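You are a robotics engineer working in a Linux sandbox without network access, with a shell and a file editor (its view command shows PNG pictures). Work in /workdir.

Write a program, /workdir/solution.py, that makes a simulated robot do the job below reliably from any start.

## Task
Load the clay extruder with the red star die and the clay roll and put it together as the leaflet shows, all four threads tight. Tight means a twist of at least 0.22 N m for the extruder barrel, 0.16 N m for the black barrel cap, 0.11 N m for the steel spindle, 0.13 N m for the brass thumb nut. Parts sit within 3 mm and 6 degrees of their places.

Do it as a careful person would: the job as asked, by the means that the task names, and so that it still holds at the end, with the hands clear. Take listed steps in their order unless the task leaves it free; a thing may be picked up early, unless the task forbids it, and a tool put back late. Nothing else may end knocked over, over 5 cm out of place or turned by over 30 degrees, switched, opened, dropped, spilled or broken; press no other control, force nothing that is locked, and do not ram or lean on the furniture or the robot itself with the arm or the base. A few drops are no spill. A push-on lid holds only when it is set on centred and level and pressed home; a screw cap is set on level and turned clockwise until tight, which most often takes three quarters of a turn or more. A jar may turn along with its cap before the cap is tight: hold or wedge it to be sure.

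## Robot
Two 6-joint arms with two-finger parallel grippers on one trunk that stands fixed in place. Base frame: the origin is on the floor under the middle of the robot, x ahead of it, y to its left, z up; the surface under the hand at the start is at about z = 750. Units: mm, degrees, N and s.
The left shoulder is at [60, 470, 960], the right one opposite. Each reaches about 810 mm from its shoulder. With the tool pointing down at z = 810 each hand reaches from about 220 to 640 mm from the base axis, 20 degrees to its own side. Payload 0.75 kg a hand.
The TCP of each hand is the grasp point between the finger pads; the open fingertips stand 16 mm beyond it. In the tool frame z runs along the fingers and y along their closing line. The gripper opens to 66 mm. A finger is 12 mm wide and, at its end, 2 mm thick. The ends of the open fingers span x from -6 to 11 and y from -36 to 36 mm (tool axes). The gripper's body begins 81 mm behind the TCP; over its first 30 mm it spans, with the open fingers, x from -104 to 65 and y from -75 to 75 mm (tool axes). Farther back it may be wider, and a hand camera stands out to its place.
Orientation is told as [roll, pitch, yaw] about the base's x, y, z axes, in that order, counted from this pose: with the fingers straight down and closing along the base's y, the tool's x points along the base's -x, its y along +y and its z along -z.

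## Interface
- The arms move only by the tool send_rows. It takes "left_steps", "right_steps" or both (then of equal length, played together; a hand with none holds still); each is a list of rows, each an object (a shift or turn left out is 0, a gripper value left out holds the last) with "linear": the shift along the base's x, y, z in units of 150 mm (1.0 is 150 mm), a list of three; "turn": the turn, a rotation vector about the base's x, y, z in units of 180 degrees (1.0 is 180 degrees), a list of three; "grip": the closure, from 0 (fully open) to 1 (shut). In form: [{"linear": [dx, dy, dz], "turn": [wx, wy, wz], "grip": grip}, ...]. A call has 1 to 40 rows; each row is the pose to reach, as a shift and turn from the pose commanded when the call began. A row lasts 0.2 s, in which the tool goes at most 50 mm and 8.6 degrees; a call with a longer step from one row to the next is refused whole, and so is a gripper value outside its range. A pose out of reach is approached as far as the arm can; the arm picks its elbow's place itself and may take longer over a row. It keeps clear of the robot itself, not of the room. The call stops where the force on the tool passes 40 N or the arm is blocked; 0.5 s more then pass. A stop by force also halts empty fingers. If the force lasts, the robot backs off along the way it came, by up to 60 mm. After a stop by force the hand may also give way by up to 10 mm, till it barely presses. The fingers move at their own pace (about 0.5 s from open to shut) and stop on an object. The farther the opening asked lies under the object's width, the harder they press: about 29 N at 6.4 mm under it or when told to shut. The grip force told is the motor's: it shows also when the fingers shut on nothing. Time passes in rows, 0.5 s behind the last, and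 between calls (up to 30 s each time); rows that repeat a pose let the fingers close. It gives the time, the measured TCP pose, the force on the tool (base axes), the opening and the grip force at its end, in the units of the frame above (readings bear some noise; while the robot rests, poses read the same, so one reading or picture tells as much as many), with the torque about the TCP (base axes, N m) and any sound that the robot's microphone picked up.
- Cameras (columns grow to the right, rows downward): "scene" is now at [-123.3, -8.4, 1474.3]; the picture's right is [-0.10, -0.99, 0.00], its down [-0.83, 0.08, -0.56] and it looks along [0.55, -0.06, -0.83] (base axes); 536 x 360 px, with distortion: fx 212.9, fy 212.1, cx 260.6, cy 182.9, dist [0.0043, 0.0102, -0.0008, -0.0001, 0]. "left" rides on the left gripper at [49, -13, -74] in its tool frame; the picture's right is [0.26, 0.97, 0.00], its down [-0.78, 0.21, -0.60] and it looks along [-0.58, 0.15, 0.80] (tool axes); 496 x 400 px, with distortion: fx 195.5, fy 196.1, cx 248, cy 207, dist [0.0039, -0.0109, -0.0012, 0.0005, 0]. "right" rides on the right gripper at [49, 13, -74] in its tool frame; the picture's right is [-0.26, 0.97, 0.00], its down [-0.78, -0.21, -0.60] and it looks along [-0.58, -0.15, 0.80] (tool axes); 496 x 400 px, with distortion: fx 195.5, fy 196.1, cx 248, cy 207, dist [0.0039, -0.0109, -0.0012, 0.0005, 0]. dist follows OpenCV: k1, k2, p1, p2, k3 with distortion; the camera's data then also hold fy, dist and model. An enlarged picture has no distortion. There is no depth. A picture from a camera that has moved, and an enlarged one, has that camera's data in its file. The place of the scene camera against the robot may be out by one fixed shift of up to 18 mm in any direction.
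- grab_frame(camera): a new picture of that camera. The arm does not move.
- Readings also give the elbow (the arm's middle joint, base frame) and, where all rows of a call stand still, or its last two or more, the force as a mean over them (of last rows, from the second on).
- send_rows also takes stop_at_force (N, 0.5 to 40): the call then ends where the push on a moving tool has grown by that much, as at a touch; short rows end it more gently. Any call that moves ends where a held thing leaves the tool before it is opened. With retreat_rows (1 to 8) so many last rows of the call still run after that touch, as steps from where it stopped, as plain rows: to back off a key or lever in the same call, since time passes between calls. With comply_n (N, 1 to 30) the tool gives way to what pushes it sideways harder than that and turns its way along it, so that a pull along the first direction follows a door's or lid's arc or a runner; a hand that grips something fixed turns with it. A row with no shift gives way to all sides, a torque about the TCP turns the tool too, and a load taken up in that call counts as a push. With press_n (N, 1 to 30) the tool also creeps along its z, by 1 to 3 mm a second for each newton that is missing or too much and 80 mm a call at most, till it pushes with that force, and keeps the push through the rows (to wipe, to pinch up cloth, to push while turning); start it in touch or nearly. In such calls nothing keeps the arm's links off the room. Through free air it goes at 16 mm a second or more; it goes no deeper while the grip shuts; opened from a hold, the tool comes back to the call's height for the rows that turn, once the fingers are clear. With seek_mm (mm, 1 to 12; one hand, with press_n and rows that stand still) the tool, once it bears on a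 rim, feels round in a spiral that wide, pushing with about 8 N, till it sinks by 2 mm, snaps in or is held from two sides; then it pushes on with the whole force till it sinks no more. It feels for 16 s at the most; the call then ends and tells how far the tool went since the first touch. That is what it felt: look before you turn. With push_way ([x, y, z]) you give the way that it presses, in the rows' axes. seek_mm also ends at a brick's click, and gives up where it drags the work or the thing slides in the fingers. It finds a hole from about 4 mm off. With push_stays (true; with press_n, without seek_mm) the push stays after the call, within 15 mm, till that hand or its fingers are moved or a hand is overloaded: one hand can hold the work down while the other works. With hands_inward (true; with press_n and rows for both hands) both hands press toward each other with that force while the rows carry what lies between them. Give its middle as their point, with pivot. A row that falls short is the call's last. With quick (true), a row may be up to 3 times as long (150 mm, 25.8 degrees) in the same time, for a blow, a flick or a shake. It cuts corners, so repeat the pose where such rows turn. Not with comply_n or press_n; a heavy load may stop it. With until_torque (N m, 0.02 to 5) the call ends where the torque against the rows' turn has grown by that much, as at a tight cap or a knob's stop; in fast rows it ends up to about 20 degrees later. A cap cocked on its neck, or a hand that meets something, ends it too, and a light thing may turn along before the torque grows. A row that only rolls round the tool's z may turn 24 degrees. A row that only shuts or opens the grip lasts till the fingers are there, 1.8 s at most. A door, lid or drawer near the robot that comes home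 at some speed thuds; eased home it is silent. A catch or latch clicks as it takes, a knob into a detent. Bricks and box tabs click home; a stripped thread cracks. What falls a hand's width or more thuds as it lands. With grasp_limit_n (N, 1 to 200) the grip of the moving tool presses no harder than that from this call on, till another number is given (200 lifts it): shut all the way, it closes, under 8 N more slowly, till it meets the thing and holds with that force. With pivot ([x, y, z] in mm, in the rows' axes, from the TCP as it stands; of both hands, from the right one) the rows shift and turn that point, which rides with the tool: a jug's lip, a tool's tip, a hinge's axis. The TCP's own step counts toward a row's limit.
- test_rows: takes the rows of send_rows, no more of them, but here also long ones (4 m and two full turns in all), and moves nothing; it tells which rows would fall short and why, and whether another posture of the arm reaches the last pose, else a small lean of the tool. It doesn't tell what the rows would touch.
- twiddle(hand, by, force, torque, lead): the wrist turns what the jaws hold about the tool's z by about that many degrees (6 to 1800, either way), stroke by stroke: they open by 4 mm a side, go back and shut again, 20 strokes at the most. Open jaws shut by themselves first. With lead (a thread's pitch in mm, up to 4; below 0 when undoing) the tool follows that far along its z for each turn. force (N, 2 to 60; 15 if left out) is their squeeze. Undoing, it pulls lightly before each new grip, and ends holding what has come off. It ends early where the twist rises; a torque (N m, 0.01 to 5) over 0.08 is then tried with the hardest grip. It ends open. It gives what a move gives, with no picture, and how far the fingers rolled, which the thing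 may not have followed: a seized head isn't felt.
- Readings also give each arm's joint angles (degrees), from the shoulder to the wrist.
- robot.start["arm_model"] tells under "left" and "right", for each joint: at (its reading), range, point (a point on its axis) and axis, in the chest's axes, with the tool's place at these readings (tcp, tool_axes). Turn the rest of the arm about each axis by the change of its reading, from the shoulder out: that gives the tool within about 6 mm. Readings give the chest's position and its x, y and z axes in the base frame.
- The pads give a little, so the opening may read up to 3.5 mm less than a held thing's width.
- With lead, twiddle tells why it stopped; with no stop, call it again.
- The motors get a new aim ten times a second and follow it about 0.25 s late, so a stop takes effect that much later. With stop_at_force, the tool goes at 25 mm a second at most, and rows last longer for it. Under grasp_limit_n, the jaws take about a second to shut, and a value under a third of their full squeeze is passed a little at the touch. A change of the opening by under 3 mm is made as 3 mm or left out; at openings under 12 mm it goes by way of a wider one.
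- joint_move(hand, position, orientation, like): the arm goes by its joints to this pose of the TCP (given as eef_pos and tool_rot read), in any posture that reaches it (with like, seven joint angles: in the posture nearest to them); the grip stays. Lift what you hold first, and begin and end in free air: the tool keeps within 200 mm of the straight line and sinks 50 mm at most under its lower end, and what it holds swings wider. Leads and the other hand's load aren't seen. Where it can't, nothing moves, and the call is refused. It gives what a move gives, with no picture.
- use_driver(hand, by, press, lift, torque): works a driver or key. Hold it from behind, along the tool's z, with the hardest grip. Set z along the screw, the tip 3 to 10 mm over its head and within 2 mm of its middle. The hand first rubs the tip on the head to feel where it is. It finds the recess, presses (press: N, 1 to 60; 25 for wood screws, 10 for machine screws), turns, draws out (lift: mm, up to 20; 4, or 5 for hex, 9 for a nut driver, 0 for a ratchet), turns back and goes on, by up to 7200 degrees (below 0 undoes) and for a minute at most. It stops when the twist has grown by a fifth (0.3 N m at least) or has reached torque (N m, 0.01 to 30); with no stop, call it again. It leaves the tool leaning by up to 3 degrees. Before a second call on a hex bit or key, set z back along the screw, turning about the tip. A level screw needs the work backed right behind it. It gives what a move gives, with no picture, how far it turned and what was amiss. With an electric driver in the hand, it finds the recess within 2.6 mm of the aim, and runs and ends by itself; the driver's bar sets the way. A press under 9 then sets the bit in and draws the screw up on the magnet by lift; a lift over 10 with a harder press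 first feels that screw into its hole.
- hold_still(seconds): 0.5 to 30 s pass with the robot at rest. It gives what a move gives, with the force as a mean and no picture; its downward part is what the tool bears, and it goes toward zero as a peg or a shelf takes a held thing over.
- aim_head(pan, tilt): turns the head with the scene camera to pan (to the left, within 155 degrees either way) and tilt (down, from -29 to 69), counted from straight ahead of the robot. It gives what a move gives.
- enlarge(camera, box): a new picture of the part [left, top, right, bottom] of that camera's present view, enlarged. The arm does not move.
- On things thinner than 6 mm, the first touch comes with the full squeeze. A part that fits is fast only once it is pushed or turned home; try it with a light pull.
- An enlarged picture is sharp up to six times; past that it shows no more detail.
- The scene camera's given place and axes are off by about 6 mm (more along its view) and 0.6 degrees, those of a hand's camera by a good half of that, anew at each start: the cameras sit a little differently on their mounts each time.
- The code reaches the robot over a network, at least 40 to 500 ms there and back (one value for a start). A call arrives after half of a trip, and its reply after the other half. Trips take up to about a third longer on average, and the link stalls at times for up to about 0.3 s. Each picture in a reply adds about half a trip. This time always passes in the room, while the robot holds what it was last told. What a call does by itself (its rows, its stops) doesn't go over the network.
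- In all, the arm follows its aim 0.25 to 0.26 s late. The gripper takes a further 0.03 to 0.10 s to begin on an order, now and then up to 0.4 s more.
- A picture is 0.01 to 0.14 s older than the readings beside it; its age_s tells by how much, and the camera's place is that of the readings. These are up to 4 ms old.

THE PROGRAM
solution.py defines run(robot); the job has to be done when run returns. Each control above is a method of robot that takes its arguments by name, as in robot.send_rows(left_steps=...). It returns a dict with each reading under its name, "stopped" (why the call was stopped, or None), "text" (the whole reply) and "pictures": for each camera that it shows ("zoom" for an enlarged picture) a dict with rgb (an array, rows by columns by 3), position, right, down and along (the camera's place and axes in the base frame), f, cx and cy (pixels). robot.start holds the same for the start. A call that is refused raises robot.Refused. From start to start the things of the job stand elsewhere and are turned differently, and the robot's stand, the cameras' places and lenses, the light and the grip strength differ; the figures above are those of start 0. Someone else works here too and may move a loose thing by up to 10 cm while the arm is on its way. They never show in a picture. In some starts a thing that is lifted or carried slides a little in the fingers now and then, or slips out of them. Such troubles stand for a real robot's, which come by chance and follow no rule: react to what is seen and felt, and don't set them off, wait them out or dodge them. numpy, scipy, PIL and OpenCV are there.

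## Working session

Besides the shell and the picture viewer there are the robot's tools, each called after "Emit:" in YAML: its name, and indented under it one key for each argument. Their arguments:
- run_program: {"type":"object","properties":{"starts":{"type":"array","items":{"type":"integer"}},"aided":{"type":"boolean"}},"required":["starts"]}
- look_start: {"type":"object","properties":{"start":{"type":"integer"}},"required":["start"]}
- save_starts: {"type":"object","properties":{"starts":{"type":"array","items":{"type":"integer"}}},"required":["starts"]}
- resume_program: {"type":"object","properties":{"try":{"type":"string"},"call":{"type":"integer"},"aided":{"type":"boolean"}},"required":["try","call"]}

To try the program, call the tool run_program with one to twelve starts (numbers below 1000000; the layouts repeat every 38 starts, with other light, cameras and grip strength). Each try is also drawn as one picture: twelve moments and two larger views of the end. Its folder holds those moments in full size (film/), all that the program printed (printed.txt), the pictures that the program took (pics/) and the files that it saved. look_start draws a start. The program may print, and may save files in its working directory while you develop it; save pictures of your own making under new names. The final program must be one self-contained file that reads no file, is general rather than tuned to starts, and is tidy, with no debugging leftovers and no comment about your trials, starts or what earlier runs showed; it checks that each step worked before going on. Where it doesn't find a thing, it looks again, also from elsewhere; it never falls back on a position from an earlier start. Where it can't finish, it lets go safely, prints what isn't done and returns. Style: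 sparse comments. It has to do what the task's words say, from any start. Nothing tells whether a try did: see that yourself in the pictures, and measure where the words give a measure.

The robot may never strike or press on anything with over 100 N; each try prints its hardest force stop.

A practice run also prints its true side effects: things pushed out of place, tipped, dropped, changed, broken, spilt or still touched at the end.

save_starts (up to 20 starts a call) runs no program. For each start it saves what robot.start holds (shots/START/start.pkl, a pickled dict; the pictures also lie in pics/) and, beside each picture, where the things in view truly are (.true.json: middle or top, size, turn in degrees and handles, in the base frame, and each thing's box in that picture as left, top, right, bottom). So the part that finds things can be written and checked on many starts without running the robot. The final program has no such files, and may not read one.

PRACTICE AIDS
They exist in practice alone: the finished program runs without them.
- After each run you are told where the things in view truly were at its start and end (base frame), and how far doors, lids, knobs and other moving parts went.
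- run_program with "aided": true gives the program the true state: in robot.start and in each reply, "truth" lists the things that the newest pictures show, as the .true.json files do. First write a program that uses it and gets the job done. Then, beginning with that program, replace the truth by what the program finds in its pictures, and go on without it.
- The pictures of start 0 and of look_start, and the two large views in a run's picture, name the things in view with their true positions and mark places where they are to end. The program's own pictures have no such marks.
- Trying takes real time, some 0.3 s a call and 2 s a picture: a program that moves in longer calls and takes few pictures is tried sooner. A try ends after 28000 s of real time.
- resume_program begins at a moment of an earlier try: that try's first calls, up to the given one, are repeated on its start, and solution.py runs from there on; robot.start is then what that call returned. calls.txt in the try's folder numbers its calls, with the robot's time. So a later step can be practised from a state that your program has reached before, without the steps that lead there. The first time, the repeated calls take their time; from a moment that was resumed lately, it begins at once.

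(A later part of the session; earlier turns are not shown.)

```bash
cd /workdir/dev; cat src/80_job.py
```

```text
# ---------------------------------------------------------------- the job

class Step:
    """Heights are those of the part's foot over the stand's: where it enters, is let go and ends.

    Fingers that come within `rim` of the axis land on the host."""

    def __init__(self, kind, host, focus, entry, rest, seat, turns=0, torque=0.0, twists=(), rim=0.0):
        self.kind, self.host, self.focus, self.rim = kind, host, block_corners(*focus), rim
        self.entry, self.rest, self.seat = entry, rest, seat
        self.turns, self.torque, self.twists = turns, torque, twists
        self.period = 90 if kind is HANDLE else kind.period


LEANS = (0, -15, 15, -28, -40, -52, -62, -75, -90)
STEPS = [Step(DIE, STAND, (-22, 22, -22, 22, 0, 19), 74, 66, 66, rim=23),
         Step(BARREL, DIE, (-20, 20, -20, 20, 65, 93), 84, 68, 62.2, 3, 0.22, grips(52, 13, 7, LEANS)),
         Step(CLAY, BARREL, (-15, 15, -15, 15, 50, 57), 154, 115, 84, rim=23),
         Step(PISTON, BARREL, (-15, 15, -15, 15, 10, 25), 154, 141.5, 140),
         Step(CAP, BARREL, (-25, 25, -25, 25, 18, 41), 154, 149, 143, 3, 0.16, grips(48, 18, 9, LEANS)),
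         Step(SPINDLE, CAP, (-16, 16, -16, 16, 36, 73), 183, 170.6, 164.6, 4, 0.11, grips(30, 43, 6, LEANS)),
         Step(HANDLE, SPINDLE, (-56, 56, -12, 12, 0, 13), 236.5, 213.5, 213.5),
         Step(NUT, SPINDLE, (-14, 14, -14, 14, 0, 14), 236.5, 231, 225, 6, 0.13, grips(27, 7.5, 5, LEANS)),
         Step(SLIDE, STAND, (-56, 56, -28, 28, 0, 17), 21, 12, 12)]
FOCUS = {STAND: block_corners(-35, 35, -30, 30, 55, 76), **{step.kind: step.focus for step in STEPS}}
RAILS = block_corners(-62, 62, -62, 62, 0, 22)
SLIDE_END = pose((0, -15, 0), (0, 0, 90))
SLIDE_WAYS = (((-80, 28), (-80, 8), (-45, 8), (-12, 8), (0, 0)), ((-98, 28), (-98, 15), (-45, 15), (7, 15), (0, 0)))


def hues(view, T):
    """The log ratios red/green and green/blue over a patch round this pose."""
    return tones(view.sample(view.project(carry(T, plane_grid((9, 9), 1.0, 0.0)))))[1:]


def groping(count, height):
    """Moves (x, y, z, twist) for a part caught at that height: a hop to the next spot of a spiral, and a rub there."""
    x, y = 1.05 * np.sqrt(count - 1) * np.array([np.cos(2.4 * count), np.sin(2.4 * count)])
    hop = [(x, y, height + z, 0) for z in (4, 4, 2, 0, -2)] if count > 1 else []
    turns = np.linspace(0, 2 * np.pi, 17)[1:]
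    sway = 2.5 * np.sqrt(np.abs(np.sin(turns / 2)))
    return hop + [(x + r * np.cos(1.5 * a), y + r * np.sin(1.5 * a), max(height - 4.5, -4), min(3 + count, 6) * np.sin(2 * a))
                  for r, a in zip(sway, turns)]


class Job(Hands):
    def __init__(self, robot):
        super().__init__(robot)
        self.square = self.to_turn = 0.0
        self.free_torques, self.tried, self.unseen = [], [], []

    def goal(self, kind, height):
        return self.room.places[STAND] @ shift(z=height) @ (SLIDE_END if kind is SLIDE else spin(2, self.square))

    def turned(self, tools, angle, centre=None):
        centre = self.room.places[STAND][:3, 3] if centre is None else centre
        return pose(centre) @ spin(2, angle) @ pose(-centre) @ tools

    # ------------------------------------------------------------ planning

    def placings(self, arm, grip, step):
        """How the arm can bring a part in this grip to its place, or None."""
        solids = self.room.obstacles(arm, [step.kind], parked=True)
        places = self.goal(step.kind, step.rest) @ spin(2, np.arange(0, 360, step.period or 6))
        tools = places @ grip.tool
        if step.kind is SLIDE:
            paths = np.array([[place @ shift(x, 0, z) @ grip.tool for x, z in way] for place, way in zip(places, SLIDE_WAYS)])
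            return self.stance(arm, grip, np.concatenate([paths, raised_by(tools, 8, 30)[:, None]], 1), solids, (0, 5))
        paths = np.stack([shift(z=step.entry - step.rest + 18) @ tools, tools, raised_by(tools, 20, 40)], 1)
        twisting = awkwardness(arm.postures(self.turned(tools, -45))).min(-1) if step.turns else 0.0
        return self.stance(arm, grip, paths, solids, 0.5 * np.minimum(twisting, 4))

    def ways_to_pick(self, place, choices):
        """(cost, stance) for each of the choices (cost, arm, grip) that can take a thing there, best first."""
        ways = [(cost, self.pickings(arm, grip, place)) for cost, arm, grip in choices]
        return sorted([(cost + stance.cost, stance) for cost, stance in ways if stance], key=first)

    def plan(self, step):
        """How to take the part, and where to put it down first if it cannot go straight to its place."""
        kind, place = step.kind, self.room.places[step.kind]
        anyhow = [(grip.cost + self.tried.count((arm, grip)), arm, grip) for arm in self.arms for grip in kind.grips]
        placings = [(cost, self.placings(arm, grip, step)) for cost, arm, grip in anyhow if grip not in kind.spare]
        finals = sorted([(cost + 2 * s.cost, s.arm, s.grip) for cost, s in placings if s], key=first)
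        if not finals:
            raise Trouble(f"neither hand can put the {kind.name} in its place")
        best = min([(cost, stance, None) for cost, stance in self.ways_to_pick(place, finals)],
                   key=first, default=(np.inf, None, None))
        firsts = self.ways_to_pick(place, anyhow)[:8] if best[0] > finals[0][0] + 9 else []
        for extra, between in self.restings(kind) if firsts else ():
            downs = self.ways_to_pick(between, [(cost + extra + 4, s.arm, s.grip) for cost, s in firsts])
            if downs and downs[0][0] + finals[0][0] + 1 < best[0]:
                cost, down = downs[0]
                nexts = self.ways_to_pick(between, finals[:6])
                cost += nexts[0][0] if nexts else 60
                if cost < best[0]:
                    best = (cost, next(s for _, s in firsts if (s.arm, s.grip) == (down.arm, down.grip)), down)
        if best[1] is None:
            raise Trouble(f"neither hand can take the {kind.name}")
        note("plan", kind, best[0], finals[0][0], best[1].arm.name, best[1].grip.pitch, best[1].grip.tool[:3, 3], best[2] and best[2].tools[-1][:3, 3])
        return best[1:]

    def strokes(self, step):
        """The arm and grip with the longest easy stroke: a stance whose poses run clockwise."""
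        best = None
        for arm, grip in itertools.product(self.arms, step.twists):
            solids = self.room.obstacles(arm, [step.kind], parked=True)
            tools = self.goal(step.kind, step.seat) @ spin(2, -np.arange(0, 360, 5)) @ grip.tool
            high = shift(z=step.rest - step.seat) @ tools
            for q, upper, away in zip(*(arm.postures(T).swapaxes(0, 1) for T in (tools, high, raised_by(high, 20, 40)))):
                cost = np.maximum.reduce([awkwardness(q), awkwardness(upper), awkwardness(away)])
                cost[~(np.abs(np.roll(q, -1, 0) - q).max(1) < 14)] = np.inf
                good = np.isfinite(cost)
                if good.any():
                    cost[good] += np.where(self.room.arm_gaps(arm, q[good], grip.opening, solids) > 0.5, 0, np.inf)
                for count in (25, 19, 15, 11, 8, 6):
                    runs = (np.arange(72)[:, None] + np.arange(count)) % 72
                    total = cost[runs].max(1) + grip.cost / 2 + 45 / count + self.tried.count((arm, grip))
                    if total.min() < (np.inf if best is None else best.cost):
                        run = runs[total.argmin()]
                        best = Stance(arm, grip, total.min(), tools[run], q[run])
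        if best is None:
            raise Trouble(f"neither hand can turn the {step.kind.name}")
        note("strokes", best.arm.name, best.grip.pitch, best.cost, 5 * len(best.tools) - 5, best.joints[0], best.joints[-1])
        return best

    # ------------------------------------------------------------ looking at the assembly

    def find_axis(self, arm, kind, near):
        """Looks at a part of the assembly and moves the whole to where that is seen."""
        self.viewpoint(arm, kind, FOCUS[kind], near)
        place, middle = self.room.places[kind], FOCUS[kind].mean(0)
        support, seen = self.look(arm, kind, [place], 7, FOCUS[kind]).find(kind.shape, [place], 7, (0.2, 0.2, 2, 4, 4, 0.5))
        if support < 0.45:
            raise Trouble(f"the {kind.name} is not where it should be")
        self.move_assembly(shift(*(carry(seen, middle) - carry(place, middle))[:2]))

    def find_rails(self, arm, near):
        """Fits the stand's foot, and makes sure at which end of the rails the stop is."""
        self.viewpoint(arm, STAND, RAILS, near)
        stand = self.room.places[STAND]
        look = self.look(arm, STAND, [stand], 9, RAILS)
        support, seen = look.find(STAND.shape, [stand @ spin(2, yaw) for yaw in (0, -2, 2, -4, 4)], 7, (0.2, 0.2, 3, 4, 4, 0.5))
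        if support < 0.45:
            raise Trouble("the stand's rails are not to be seen")
        self.move_assembly(seen @ inv(stand))
        ahead, behind = (look.fit(STOP, seen @ spin(2, turn), (0.1, 0.1, 0.2, 0.5, 0.5, 0.3), (1.5, 0.8, 0.4))[0] or 0.55
                         for turn in (0, 180))
        note("stop", ahead, behind)
        if behind > ahead + 0.1 and self.perched is None:
            self.room.places[STAND] = seen @ spin(2, 180)
            raise Trouble("the stand faces the other way")

    def find_square(self, arm):
        """Sees how the spindle's square is turned."""
        look = self.look(arm, SPINDLE, [self.room.places[SPINDLE]], 2, SQUARE.corners)
        _, place = look.fit(SPINDLE.shape, self.room.places[SPINDLE], (0.2, 0.2, 0.2, 1, 1, 1), (1.5, 0.8, 0.45))
        support, seen = max((look.fit(SQUARE, place @ spin(2, yaw), (0.1, 0.1, 8, 0.6, 0.6, 0.6), (1, 0.6, 0.4, 0.25, 0.25))
                             for yaw in range(0, 90, 6)), key=first)
        note("square", support, wrap(heading((inv(self.goal(SPINDLE, 0)) @ seen)[:3, 0]), 90), heading(seen[:3, 0]), truth(self, SPINDLE))
        if support > 0.6:
            self.square += wrap(heading((inv(self.goal(SPINDLE, 0)) @ seen)[:3, 0]), 90)

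    def find_slide(self):
        """(support, pose) of the slide near the rails, by what it hides of the stand and the board."""
        place = self.room.places[STAND]
        look = self.look(self.head, STAND, [place], 25, RAILS)
        look.screens = self.room.things([STAND, SLIDE])
        view, stand = look.view, look.find(STAND.shape, [place], 5, (0.2, 0.2, 2, 4, 4, 0.5))[1]
        points = carry(stand, plane_grid((70, 115), 1.0, 13.0)).reshape(-1, 3)
        on_board = (np.abs(carry(inv(self.board.frame), points)[:, :2]) < BOARD_HALF - 12).all(1)
        points = points[on_board & in_sight(view, points, look.screens + [(STAND.shape, stand)])]
        pale = view.sample(view.project(points)[None], paints(view.rgb, self.board.colour(view))["pale"])[0]

        def covered(T):
            return pale[SLIDE.shape.hides(carry(inv(T), points), carry(inv(T), view.eye), -0.6)]

        seen = stand @ shift(z=12) @ SLIDE_END
        along, aside = [shift(x) for x in range(-45, 10)], [shift(y=y) for y in range(-8, 9)]
        turns, finely = spin(2, np.arange(-12, 12.1, 1.5)), [shift(x / 2) for x in range(-8, 9)]
        for moves in (along, turns, aside, turns, aside, finely):
            seen = max((seen @ move for move in moves), key=lambda T: np.sum(covered(T) - 0.4))
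        return covered(seen).sum() / max(len(covered(seen)), 500), place @ inv(stand) @ seen

    def seen_in_place(self, step):
        """(support, pose) of a part on the assembly by the scene camera; clay and piston are told by colour alone."""
        kind, goal = step.kind, self.goal(step.kind, step.seat)
        if kind is SLIDE:
            return self.find_slide()
        if kind in (CLAY, PISTON):
            barrel = self.room.places[BARREL]
            red, yellow = hues(self.look(self.head, BARREL, [barrel], 0).view, barrel @ shift(z=92))
            return np.mean((yellow > red / 4) & (yellow < red) if kind is CLAY else yellow >= red), goal
        goal = self.room.places[kind] if kind in self.built else goal
        turns = range(0, kind.period or 1, 5)
        guesses = [goal @ pose((0, 0, z), (0, 0, yaw)) for z in (0, -2, 2, 4, 6, 8, 10, 12) for yaw in turns]
        look = self.look(self.head, kind, guesses, 5)
        support, seen = look.find(kind.shape, guesses, 1.5, (0.5, 0.5, 3, 0.7, 0.7, 2))
        return support * np.mean(hues(look.view, seen @ shift(z=18))[0] > 0.3) if kind is DIE else support, seen

    def check_not_fallen(self, kind, found):
        """A part that should be in its place but is clearly found elsewhere is loose again."""
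        note("fallen?", kind, found[0])
        if found[0] > 0.6:
            self.built.remove(kind)
            self.room.places[kind] = found[1]
            raise Trouble(f"the {kind.name} did not stay in its place")

    def inspect(self, step):
        """Checks that a part which the hand has left is in its place."""
        kind = step.kind
        self.survey()
        support, seen = self.seen_in_place(step)
        off = inv(self.goal(kind, step.seat)) @ seen
        note("inspect", kind, support, off[:3, 3], heading(off[:, 0]), truth(self, kind))
        askew = kind is SLIDE and (not -3.3 < off[0, 3] < 4 or abs(off[1, 3]) > 3.5 or abs(heading(off[:, 0])) > 6)
        if support < 0.5:
            self.check_not_fallen(kind, self.seek(kind))
            self.unseen.append(kind)
        elif askew or off[2, 3] > {DIE: 5.5, HANDLE: 6.5}.get(kind, np.inf):
            self.built.remove(kind)
            self.room.places[kind], self.perched = seen, kind
            raise Trouble(f"the {kind.name} is not seated")

    def take_stock(self, step):
        """After a mishap the part may have fallen off its place, or into it."""
        kind, survey = step.kind, self.survey()
        if kind in self.built:
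            self.check_not_fallen(kind, survey.find(kind))
        elif kind is not self.perched and survey.scores.get(kind, 0.0) < 0.6:
            support, seen = self.seen_in_place(step)
            note("in place?", kind, support)
            if support > 0.66:
                self.count_in(step, seen if kind is HANDLE else self.goal(kind, step.seat))

    def count_in(self, step, place):
        self.built.append(step.kind)
        self.room.places[step.kind] = place @ shift(z=step.seat - (inv(self.room.places[STAND]) @ place)[2, 3])
        self.to_turn, self.free_torques = 360.0 * step.turns, []

    # ------------------------------------------------------------ putting in

    def placing(self, arm, grip, step):
        stance = self.placings(arm, grip, step)
        if stance is None:
            raise Trouble(f"the {step.kind.name} cannot be put in place as it is held")
        return stance

    def fetch(self, step):
        """Takes the part in a grip in which it can go in, by way of the board if need be; gives the arm."""
        kind = step.kind
        for _ in range(4):
            score = self.survey().scores.get(kind, 0.0)
            if kind is not self.perched and score < (0.55 if len(self.tried) > 1 else 0.3):
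                score, place = self.seek(kind)
                if score < 0.35:
                    raise Trouble(f"the {kind.name} is nowhere to be seen")
                self.room.places[kind] = place
            taking, down = self.plan(step)
            self.tried.append((taking.arm, taking.grip))
            if down is None and kind is SLIDE:
                self.make_way(taking.arm)
                self.find_rails(taking.arm, self.placing(taking.arm, taking.grip, step).joints[0])
            self.pick(taking)
            if down is None:
                return taking.arm
            self.put_down(down)
        raise Trouble(f"no good grip on the {kind.name} was found")

    def bring(self, arm, step):
        """Takes the held part to just before its place; gives the tool's poses on the way in."""
        if step.kind is not SLIDE:
            self.find_axis(arm, step.host, self.placing(arm, arm.held, step).joints[0])
        if step.kind is HANDLE:
            self.find_square(arm)
        stance = self.placing(arm, arm.held, step)
        note("placing", stance.cost, stance.joints[1])
        self.go(arm, stance.joints[0])
        self.check_hold(arm)
        return stance.tools[:-1] @ inv(stance.grip.tool) @ arm.held.tool

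    def insert(self, arm, tool, depth):
        """Lowers the held part by `depth` to the tool's pose and works it in where it catches; gives that pose as felt."""
        foot = inv(arm.held.tool)[:3, 3]

        def off():
            return carry(arm.tool, foot) - carry(tool, foot)

        for above, stride in ((8, 6), (4, 3)):
            if off()[2] > depth + above + 1:
                arm.line(nudged(tool, (0, 0, depth + above)), stride)
        arm.settle(nudged(tool, (0, 0, depth + 2.5)), 0.9, foot)
        note("over", off(), turn_between(tool, arm.tool))
        catches, lowest = 0, off()[2]
        home, inside = min(depth / 4, 3), 4 if arm.held.kind is HANDLE else max(depth - 5, 4)
        while lowest > 1.2 and catches < (1 if lowest < home else 2 if lowest < 2.5 else 4 if lowest < inside else 14):
            if catches:
                moves = groping(catches, lowest)
            else:
                moves = [(0, 0, z, 0) for z in np.linspace(lowest, max(lowest - 7, -3), 4)[1:]]
            poses = [nudged(tool, move[:3], move[3] * UP, carry(tool, foot)) for move in moves]
            arm.follow([arm.line_path(T, arm.joints, 99)[-1] for T in poses])
            note("down", catches, off(), turn_between(tool, arm.tool), arm.reading("force"))
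            if off()[2] > max(lowest - 1.5, 1.2):
                catches += 1
                continue
            lowest = off()[2]
            if catches:
                tool = nudged(tool, off() * [0.8, 0.8, 0], turn_between(tool, arm.tool) * UP, carry(tool, foot))
            catches = 0
        return tool

    def push_slide(self, arm, way):
        """Takes the slide in just over the rails, sets it down short of the stop and pushes till it goes no farther."""
        onward, foot = self.room.places[STAND][:3, 1], inv(arm.held.tool)[:3, 3]
        for T in way[1:3]:
            arm.line(T, 7)
            arm.settle(T, 1.8, foot, 0.5)
        arm.line(way[3], 8)
        lift = way[3][2, 3] - way[4][2, 3]
        tool = self.insert(arm, nudged(way[3], -lift * UP), lift - 3.5)
        aside, reached = np.cross(onward, UP), 0.0
        for pushed in range(0, 30, 4):
            wiggle = [nudged(tool, (pushed + 4 * share) * onward + 1.5 * np.sin(2 * np.pi * share) * aside - 2 * UP)
                      for share in np.linspace(0, 1, 9)[1:]]
            arm.follow([arm.line_path(T, arm.joints, 99)[-1] for T in wiggle + wiggle[-1:]])
            before, reached = reached, (arm.tool - tool)[:3, 3] @ onward
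            note("slide", pushed + 4, reached, (inv(self.room.places[STAND]) @ arm.carried)[:3, 3], arm.reading("force"), truth(self, SLIDE))
            if pushed and reached < min(before + 1.5, pushed - 1.5):
                break
        return way[-1]

    def is_in(self, arm, step, goal, depth):
        """Whether the part in the fingers has gone far enough to be let go."""
        self.measure_hold(arm, 0.22)
        off = inv(goal) @ arm.carried
        tilt = angle_between(off[:3, 2], UP)
        note("rest", off[:3, 3], tilt, truth(self, step.kind))
        if step.kind is SLIDE and (tilt > 5 or abs(off[0, 3]) > 10):
            return False
        return off[2, 3] < np.clip(0.48 * depth, 3.5, 6) and tilt < 11 and arm.held.fits(arm.width)

    def put_in(self, arm, step):
        kind = step.kind
        for _ in range(3):
            way, depth = self.bring(arm, step), step.entry - step.rest
            fingers = carry(arm.held.tool, hand_points(arm.width)[0])
            short = depth - fingers[norm(fingers[:, :2]) < step.rim, 2].min(initial=depth)
            note("short", short)
            tool = self.push_slide(arm, way) if kind is SLIDE else self.insert(arm, shift(z=short) @ way[-1], depth - short)
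            goal = tool @ inv(arm.held.tool)
            arm.relax()
            if self.is_in(arm, step, goal, depth - short):
                break
            for T in way[-2::-1]:
                arm.line(T, 8)
        else:
            raise Trouble(f"the {kind.name} does not go in")
        width, middle = arm.width + 9 if kind is PISTON else arm.held.opening, carry(arm.carried, kind.shape.middle)
        arm.held = None
        self.count_in(step, goal)
        if step.turns:
            self.room.places[kind] = goal
            self.start_thread(arm, middle)
        self.let_go(arm, width)

    # ------------------------------------------------------------ screwing

    def swing_path(self, arm, q, tool, start, end, centre=None):
        """Postures for the tool turned about the assembly's axis, as far as the arm can follow."""
        path = []
        for T in self.turned(tool, np.linspace(start, end, int(abs(end - start) / 7.6) + 2)[1:], centre):
            last, q = q, arm.posture_near(T, q)
            if not (np.isfinite(awkwardness(q)) and np.abs(q - last).max() < 30):
                break
            path.append(q)
        return path or [arm.joints]

    def start_thread(self, arm, centre):
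        """Turns the part a little in the grip that brought it, as far as there is room."""
        before = arm.tool
        path = [arm.joints] + self.swing_path(arm, arm.joints, shift(z=-2) @ before, 0, -75, centre)
        gaps = self.room.arm_gaps(arm, path, arm.width + 16, self.room.obstacles(arm, self.built))
        arm.follow(path[:np.r_[gaps < min(gaps[0] - 1, 4), True].argmax()])
        self.to_turn += turn_between(before, arm.tool)[2]

    def thread_height(self, step):
        return step.seat + (step.rest - step.seat) * max(self.to_turn, 0) / (360 * step.turns)

    def screw(self, step):
        """Long strokes while the thread is known to run free, then short steps till the twist is felt."""
        kind, stance = step.kind, self.strokes(step)
        arm, grip, span = stance.arm, stance.grip, 5.0 * (len(stance.tools) - 1)
        self.tried.append((arm, grip))
        self.make_way(arm)
        arm.grip(grip.opening)
        start = inv(self.goal(kind, step.seat)) @ stance.tools[0]
        self.room.places[kind] = self.goal(kind, self.thread_height(step))
        self.find_axis(arm, kind, stance.joints[0])
        tool = self.room.places[kind] @ start
        self.go(arm, arm.line_path(raised_by(tool, 20, 40), stance.joints[0], 99)[-1])
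        arm.line(raised_by(tool, 3, 3), 8)
        arm.settle(tool, 2.0, upright=0.6)
        angle, lift, felt = 0.0, 0.0, [0.0, 0.0]
        while self.to_turn > -25 or not self.tight(step, felt):
            if self.to_turn < -500:
                self.to_turn = 0.0
                raise Trouble(f"the {kind.name} does not get tight")
            turn = min(self.to_turn - 20, span) if self.to_turn > 40 and felt[-1] < step.torque else 10.0
            path = []
            if angle == 0 or angle + turn > span:
                tool = self.goal(kind, self.thread_height(step) + lift) @ start
                path = self.swing_path(arm, arm.joints, tool, -angle, 0)
                path, angle = [grip.opening] + path + path[-1:] + [0], 0.0
            turning = self.swing_path(arm, path[-2] if path else arm.joints, shift(z=-1.5) @ tool, -angle, -angle - turn)
            arm.follow(path + turning + 2 * turning[-1:])
            if not grip.fits(arm.width):
                raise Trouble(f"the {kind.name} is not between the fingers")
            angle, self.to_turn = angle + turn, self.to_turn - turn
            if path:
                lift = np.clip(lift - 0.4 * (arm.tool - self.goal(kind, self.thread_height(step)) @ start)[2, 3], -5, 5)
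            torque = arm.reading("ft_torque")[2]
            felt.append(torque - np.median(self.free_torques) if len(self.free_torques) > 2 else 0.0)
            if felt[-1] < 0.4 * step.torque + 0.03:
                self.free_torques.append(torque)
            note("stroke", self.to_turn, arm.width, torque, felt[-1], (arm.tool - self.turned(self.goal(kind, self.thread_height(step)) @ start, -angle))[:3, 3], truth(self, kind, arm.name) if self.to_turn < 25 else "")
        arm.grip(grip.opening)
        self.let_go(arm, grip.opening)
        self.to_turn, self.room.places[kind] = 0.0, self.goal(kind, step.seat)
        if kind is SPINDLE:
            self.find_axis(arm, kind, arm.joints)
            self.find_square(arm)

    @staticmethod
    def tight(step, felt):
        """Whether the last torques, less the arm's own friction, show a tight thread."""
        needed = step.torque
        return (felt[-1] > 2 * needed + 0.15 or (len(felt) > 5 and np.mean(felt[-4:]) > needed + 0.04)
                or (len(felt) > 12 and np.mean(felt[-10:]) > 0.6 * needed and max(felt[-10:]) > needed + 0.03))

    def finish(self, step):
        """Does a step, anew after each mishap."""
        def attempt(again):
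            if again:
                self.free_hands()
                self.take_stock(step)
            if step.kind not in self.built:
                self.put_in(self.fetch(step), step)
            if step.turns:
                self.screw(step)
            self.inspect(step)

        self.tried = []
        retrying(attempt, range(9))


def run(robot):
    job, to_do = Job(robot), list(STEPS)
    try:
        job.get_ready()
        while to_do:
            job.finish(to_do[0])
            del to_do[0]
        if job.unseen:
            print(f"All steps were made, but not seen in place: {', '.join(kind.name for kind in job.unseen)}.")
        else:
            print("The extruder is loaded and put together.")
    except Trouble as trouble:
        print(f"Stopped, because {trouble}. Not done: {', '.join(step.kind.name for step in to_do)}.")
    if job.room is not None:
        with contextlib.suppress(Trouble):
            job.free_hands()
```

```bash
cd /workdir/dev; cat t15.py hooks.py dev.py last.sh build.py; python3 build.py hooks.py dev.py t15.py; python3 -c "import ast;ast.parse(open('/workdir/solution.py').read())"
```

```text
import traceback
_note=note
def note(*a):
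    if a[0]=='TROUBLE': a=a+('/'.join(f"{f.name}" for f in traceback.extract_tb(a[1].__traceback__)[2:]),type(a[1]).__name__)
    _note(*a)
_init,_finish,_ready=Job.__init__,Job.finish,Job.get_ready
def _i(self,robot): JOB[0]=self; _init(self,robot)
def _f(self,step):
    note('absent',step.kind,self.seen_in_place(step)[0])
    _finish(self,step); save(self,step.kind.name.split()[-1])
def _g(self): _ready(self); save(self,'start')
Job.__init__,Job.finish,Job.get_ready=_i,_f,_g
_run=run
def run(robot):
    _run(robot); h=JOB[0]; note('END',*[truth(h,s.kind) for s in STEPS])
import pickle, time, os
np.set_printoptions(precision=2,suppress=True,linewidth=200)
_LOG=open('log.txt','w')
def log(*a):
    print(*[round(x,2) if isinstance(x,float) else x for x in a],file=_LOG,flush=True)
_call=Link.call
def _c(self,name,**k):
    self.count=getattr(self,'count',0)+1
    r=_call(self,name,**k)
    if 'truth' in r:
        self.truth=getattr(self,'truth',{t['name']:t for t in self.robot.start.get('truth',[])}); self.truth.update({t['name']:t for t in r['truth']})
    if r.get('stopped') or name in('twiddle',): log('   #',self.count,name,'stopped:',r.get('stopped'))
    extra=[l for l in r['text'].split('\n') if not l.startswith(('left_','right_','chest','head','time_s','taken')) and 'times;' not in l and 'stops so far' not in l and not l.startswith('stopped') and 'joints allow' not in l]
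    if extra: log('   #',self.count,name,extra)
    return r
Link.call=_c
def _gs(self):
    d=dict(self.__dict__); d.pop('robot'); d['state']={k:v for k,v in d['state'].items() if k!='pictures'}; return d
Link.__getstate__=_gs
class _P(pickle.Pickler):
    def persistent_id(self,o):
        if isinstance(o,(Kind,Solid)): return next((n for n,v in globals().items() if v is o and n.isupper()),None)
        return o.__name__ if isinstance(o,type) and globals().get(o.__name__) is o else None
    def reducer_override(self,o):
        t=type(o)
        if not isinstance(o,(type,tuple)) and globals().get(t.__name__) is t and t.__module__==__name__:
            st=o.__getstate__(); return (object.__new__,(t,),st)
        return NotImplemented
def dump(o,n):
    with open(n,'wb') as f: _P(f).dump(o)
def load(n):
    u=type('U',(pickle.Unpickler,),{'persistent_load':lambda s,i:globals()[i]})(open(n,'rb')); return u.load()
def resume(robot,f):
    st=load(f); link=st[0]; link.robot=robot; link.state.update(robot.start); link.count=getattr(link,'count',0)
    return st
def truth_pose(link,board,name):
    b=link.truth['extruder ware board']; t=link.truth[name]
    W=board.frame@inv(pose([b['centre'][0],b['centre'][1],760],(0,0,b['yaw']+90)))
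    return W@pose(t['centre'],(0,0,t['yaw']))
def overlay(view,items,scale=1,screens=()):
    im=cv2.resize(view.rgb,None,fx=scale,fy=scale,interpolation=cv2.INTER_CUBIC)
    for k,(shape,T) in enumerate(items):
        uv=drawn(shape,T,view,screens)[1]
        for p in (uv+.5)*scale-.5: cv2.circle(im,(int(p[0]*16),int(p[1]*16)),18,[(0,255,255),(255,0,255),(0,255,0)][k%3],-1,cv2.LINE_AA,4)
    return im
NAMES={STAND:'extruder stand',DIE:'red star die',BARREL:'extruder barrel',CLAY:'red clay roll',PISTON:'brass piston',CAP:'black barrel cap',SPINDLE:'steel spindle',HANDLE:'orange handle bar',NUT:'brass thumb nut',SLIDE:'white catch slide',BLUE_DIE:'blue round die',YELLOW_DIE:'yellow square die'}
JOB=[None]; PICS=[0]; _SV=[]
def true_place(link,board,kind):
    t=link.truth[NAMES[kind]]; T=truth_pose(link,board,NAMES[kind])
    if kind is SLIDE: T=T@spin(2,90)
    tilt=t.get('tilt',0)
    if tilt>60: T=T@spin(1,-tilt if kind is SPINDLE else tilt)
    return T@pose(-kind.shape.middle)
def truth(h,kind,cam='scene'):
    if not h.link.robot.start.get('truth'): return ''
    h.link.truth.pop(NAMES[kind],None); h.link.shoot(cam); t=h.link.truth.get(NAMES[kind]); s=h.link.truth['extruder stand']
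    return 'unseen' if t is None else f"T({t['centre'][0]-s['centre'][0]:.0f},{t['centre'][1]-s['centre'][1]:.0f}) z{t['foot_top_z'][0]-760:.0f}-{t['foot_top_z'][1]-760:.0f} yaw{t['yaw']:.0f} tilt{t['tilt']}"
def note(*a):
    h=JOB[0]
    if a[0]=='survey':
        k,sc,T=a[1:]; d=''
        if T is not None and NAMES[k] in getattr(h.link,'truth',{}):
            e=norm((carry(T,k.shape.middle)-carry(true_place(h.link,h.board,k),k.shape.middle))); d=f'[{e:.0f}]' if e>4 else ''
        _SV.append(f"{k.name.split()[-1][:3]}{sc:.2f}{d}"); return
    if _SV: log('survey',*_SV); _SV.clear()
    log(f"{getattr(h.link,'count',0)}|{h.link.state['time_s']:.0f}" if h else '',*[x.name if isinstance(x,Kind) else x for x in a])
def snap(view,items,tag,screens=()):
    cv2.imwrite(f'v{PICS[0]:03d}_{tag}.jpg',overlay(view,items,screens=screens)[...,::-1]); PICS[0]+=1
import sys
_look,_find=Hands.look,Look.find
def _l(self,camera,kind,*a,**k):
    L=_look(self,camera,kind,*a,**k); L.kind=kind; L.n=PICS[0]; PICS[0]+=1; L.by=sys._getframe(1).f_code.co_name; L.finds=[]
    v=copy.copy(L.view); L.plain=v
    if L.by in('find_square','seen_in_place'): cv2.imwrite(f'v{L.n:03d}_{kind.name.split()[-1]}.jpg',v.rgb[...,::-1]); dump((v,L.screens,kind,L.by,L.across,L.axes,[],dict(self.room.places)),f'v{L.n:03d}.pkl')
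    L.places=dict(self.room.places)
    return L
def _fi(L,shape,guesses,span,spread):
    s,T=_find(L,shape,guesses,span,spread)
    if hasattr(L,'n'):
        kind=next(k for k in (L.kind,*NAMES) if k.shape is shape)
        note('look',f'v{L.n}',kind,round(s,2),*(['wide'] if len(guesses)>20 else [turn_between(guesses[0],T).round(1)]),(carry(T,shape.middle)-carry(guesses[0],shape.middle)).round(1))
        L.finds.append((kind,np.array(guesses[:40]),span,spread,s,T))
        best=max(L.finds,key=lambda f:f[4])
        cv2.imwrite(f'v{L.n:03d}_{L.kind.name.split()[-1]}.jpg',overlay(L.view,[(best[0].shape,best[5])],screens=L.screens)[...,::-1])
        dump((L.plain,L.screens,L.kind,L.by,L.across,L.axes,L.finds,L.places),f'v{L.n:03d}.pkl')
    return s,T
Hands.look,Look.find=_l,_fi
_Sinit=Survey.__init__
def _si(self,room,view,wood):
    _Sinit(self,room,view,wood); cv2.imwrite(f'v{PICS[0]:03d}_survey.jpg',view.rgb[...,::-1]); dump((copy.copy(view).__dict__.__class__({k:v for k,v in view.__dict__.items() if k not in('shading','fields')}),wood,room.frame,list(room.fixed),dict(room.places),list(JOB[0].built) if JOB[0] else [],getattr(JOB[0].link,'truth',None) if JOB[0] else None),f's{PICS[0]:03d}.pkl'); PICS[0]+=1
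Survey.__init__=_si
def save(h,name): dump((h.link,h),name+'.pkl'); note('SAVED',name)
def cont(robot,f):
    h=resume(robot,'/workdir/runs/'+f+'.pkl')[1]; JOB[0]=h; return h
#!/bin/bash
# last.sh RUN [grep pattern] ; A,B = call range
cd /workdir/runs; d=$1; awk -F'|' -v a=${A:-0} -v b=${B:-99999} '{ if ($1 ~ /^[0-9]+$/) c=$1+0; if (c>=a && c<=b) print }' $d/log.txt | grep -E "${2:-.}" | grep -vE "${X:-settle|cal (left|right)|lift|shut|SAVED}" | sed 's/ \+/ /g; s/\[ /[/g; s/ \]/]/g; s/\(\.[0-9]\)[0-9]\([] ]\)/\1\2/g' | cut -c1-${W:-150} | tail -n +${F:-1} | head -${N:-100}
import sys,glob,os,re
d=os.path.dirname(os.path.abspath(__file__))
src=''.join(open(f).read() for f in sorted(glob.glob(d+'/src/*.py')))
if sys.argv[1:]==['--final']:
    src=re.sub(r'(?m)^ *note\(.*\n','',src); assert 'note(' not in src and 'truth' not in src
else:
    src+=''.join('\n'+open(d+'/'+f).read() for f in sys.argv[1:])
compile(src,'solution.py','exec')
open(d+'/../solution.py','w').write(src)
```

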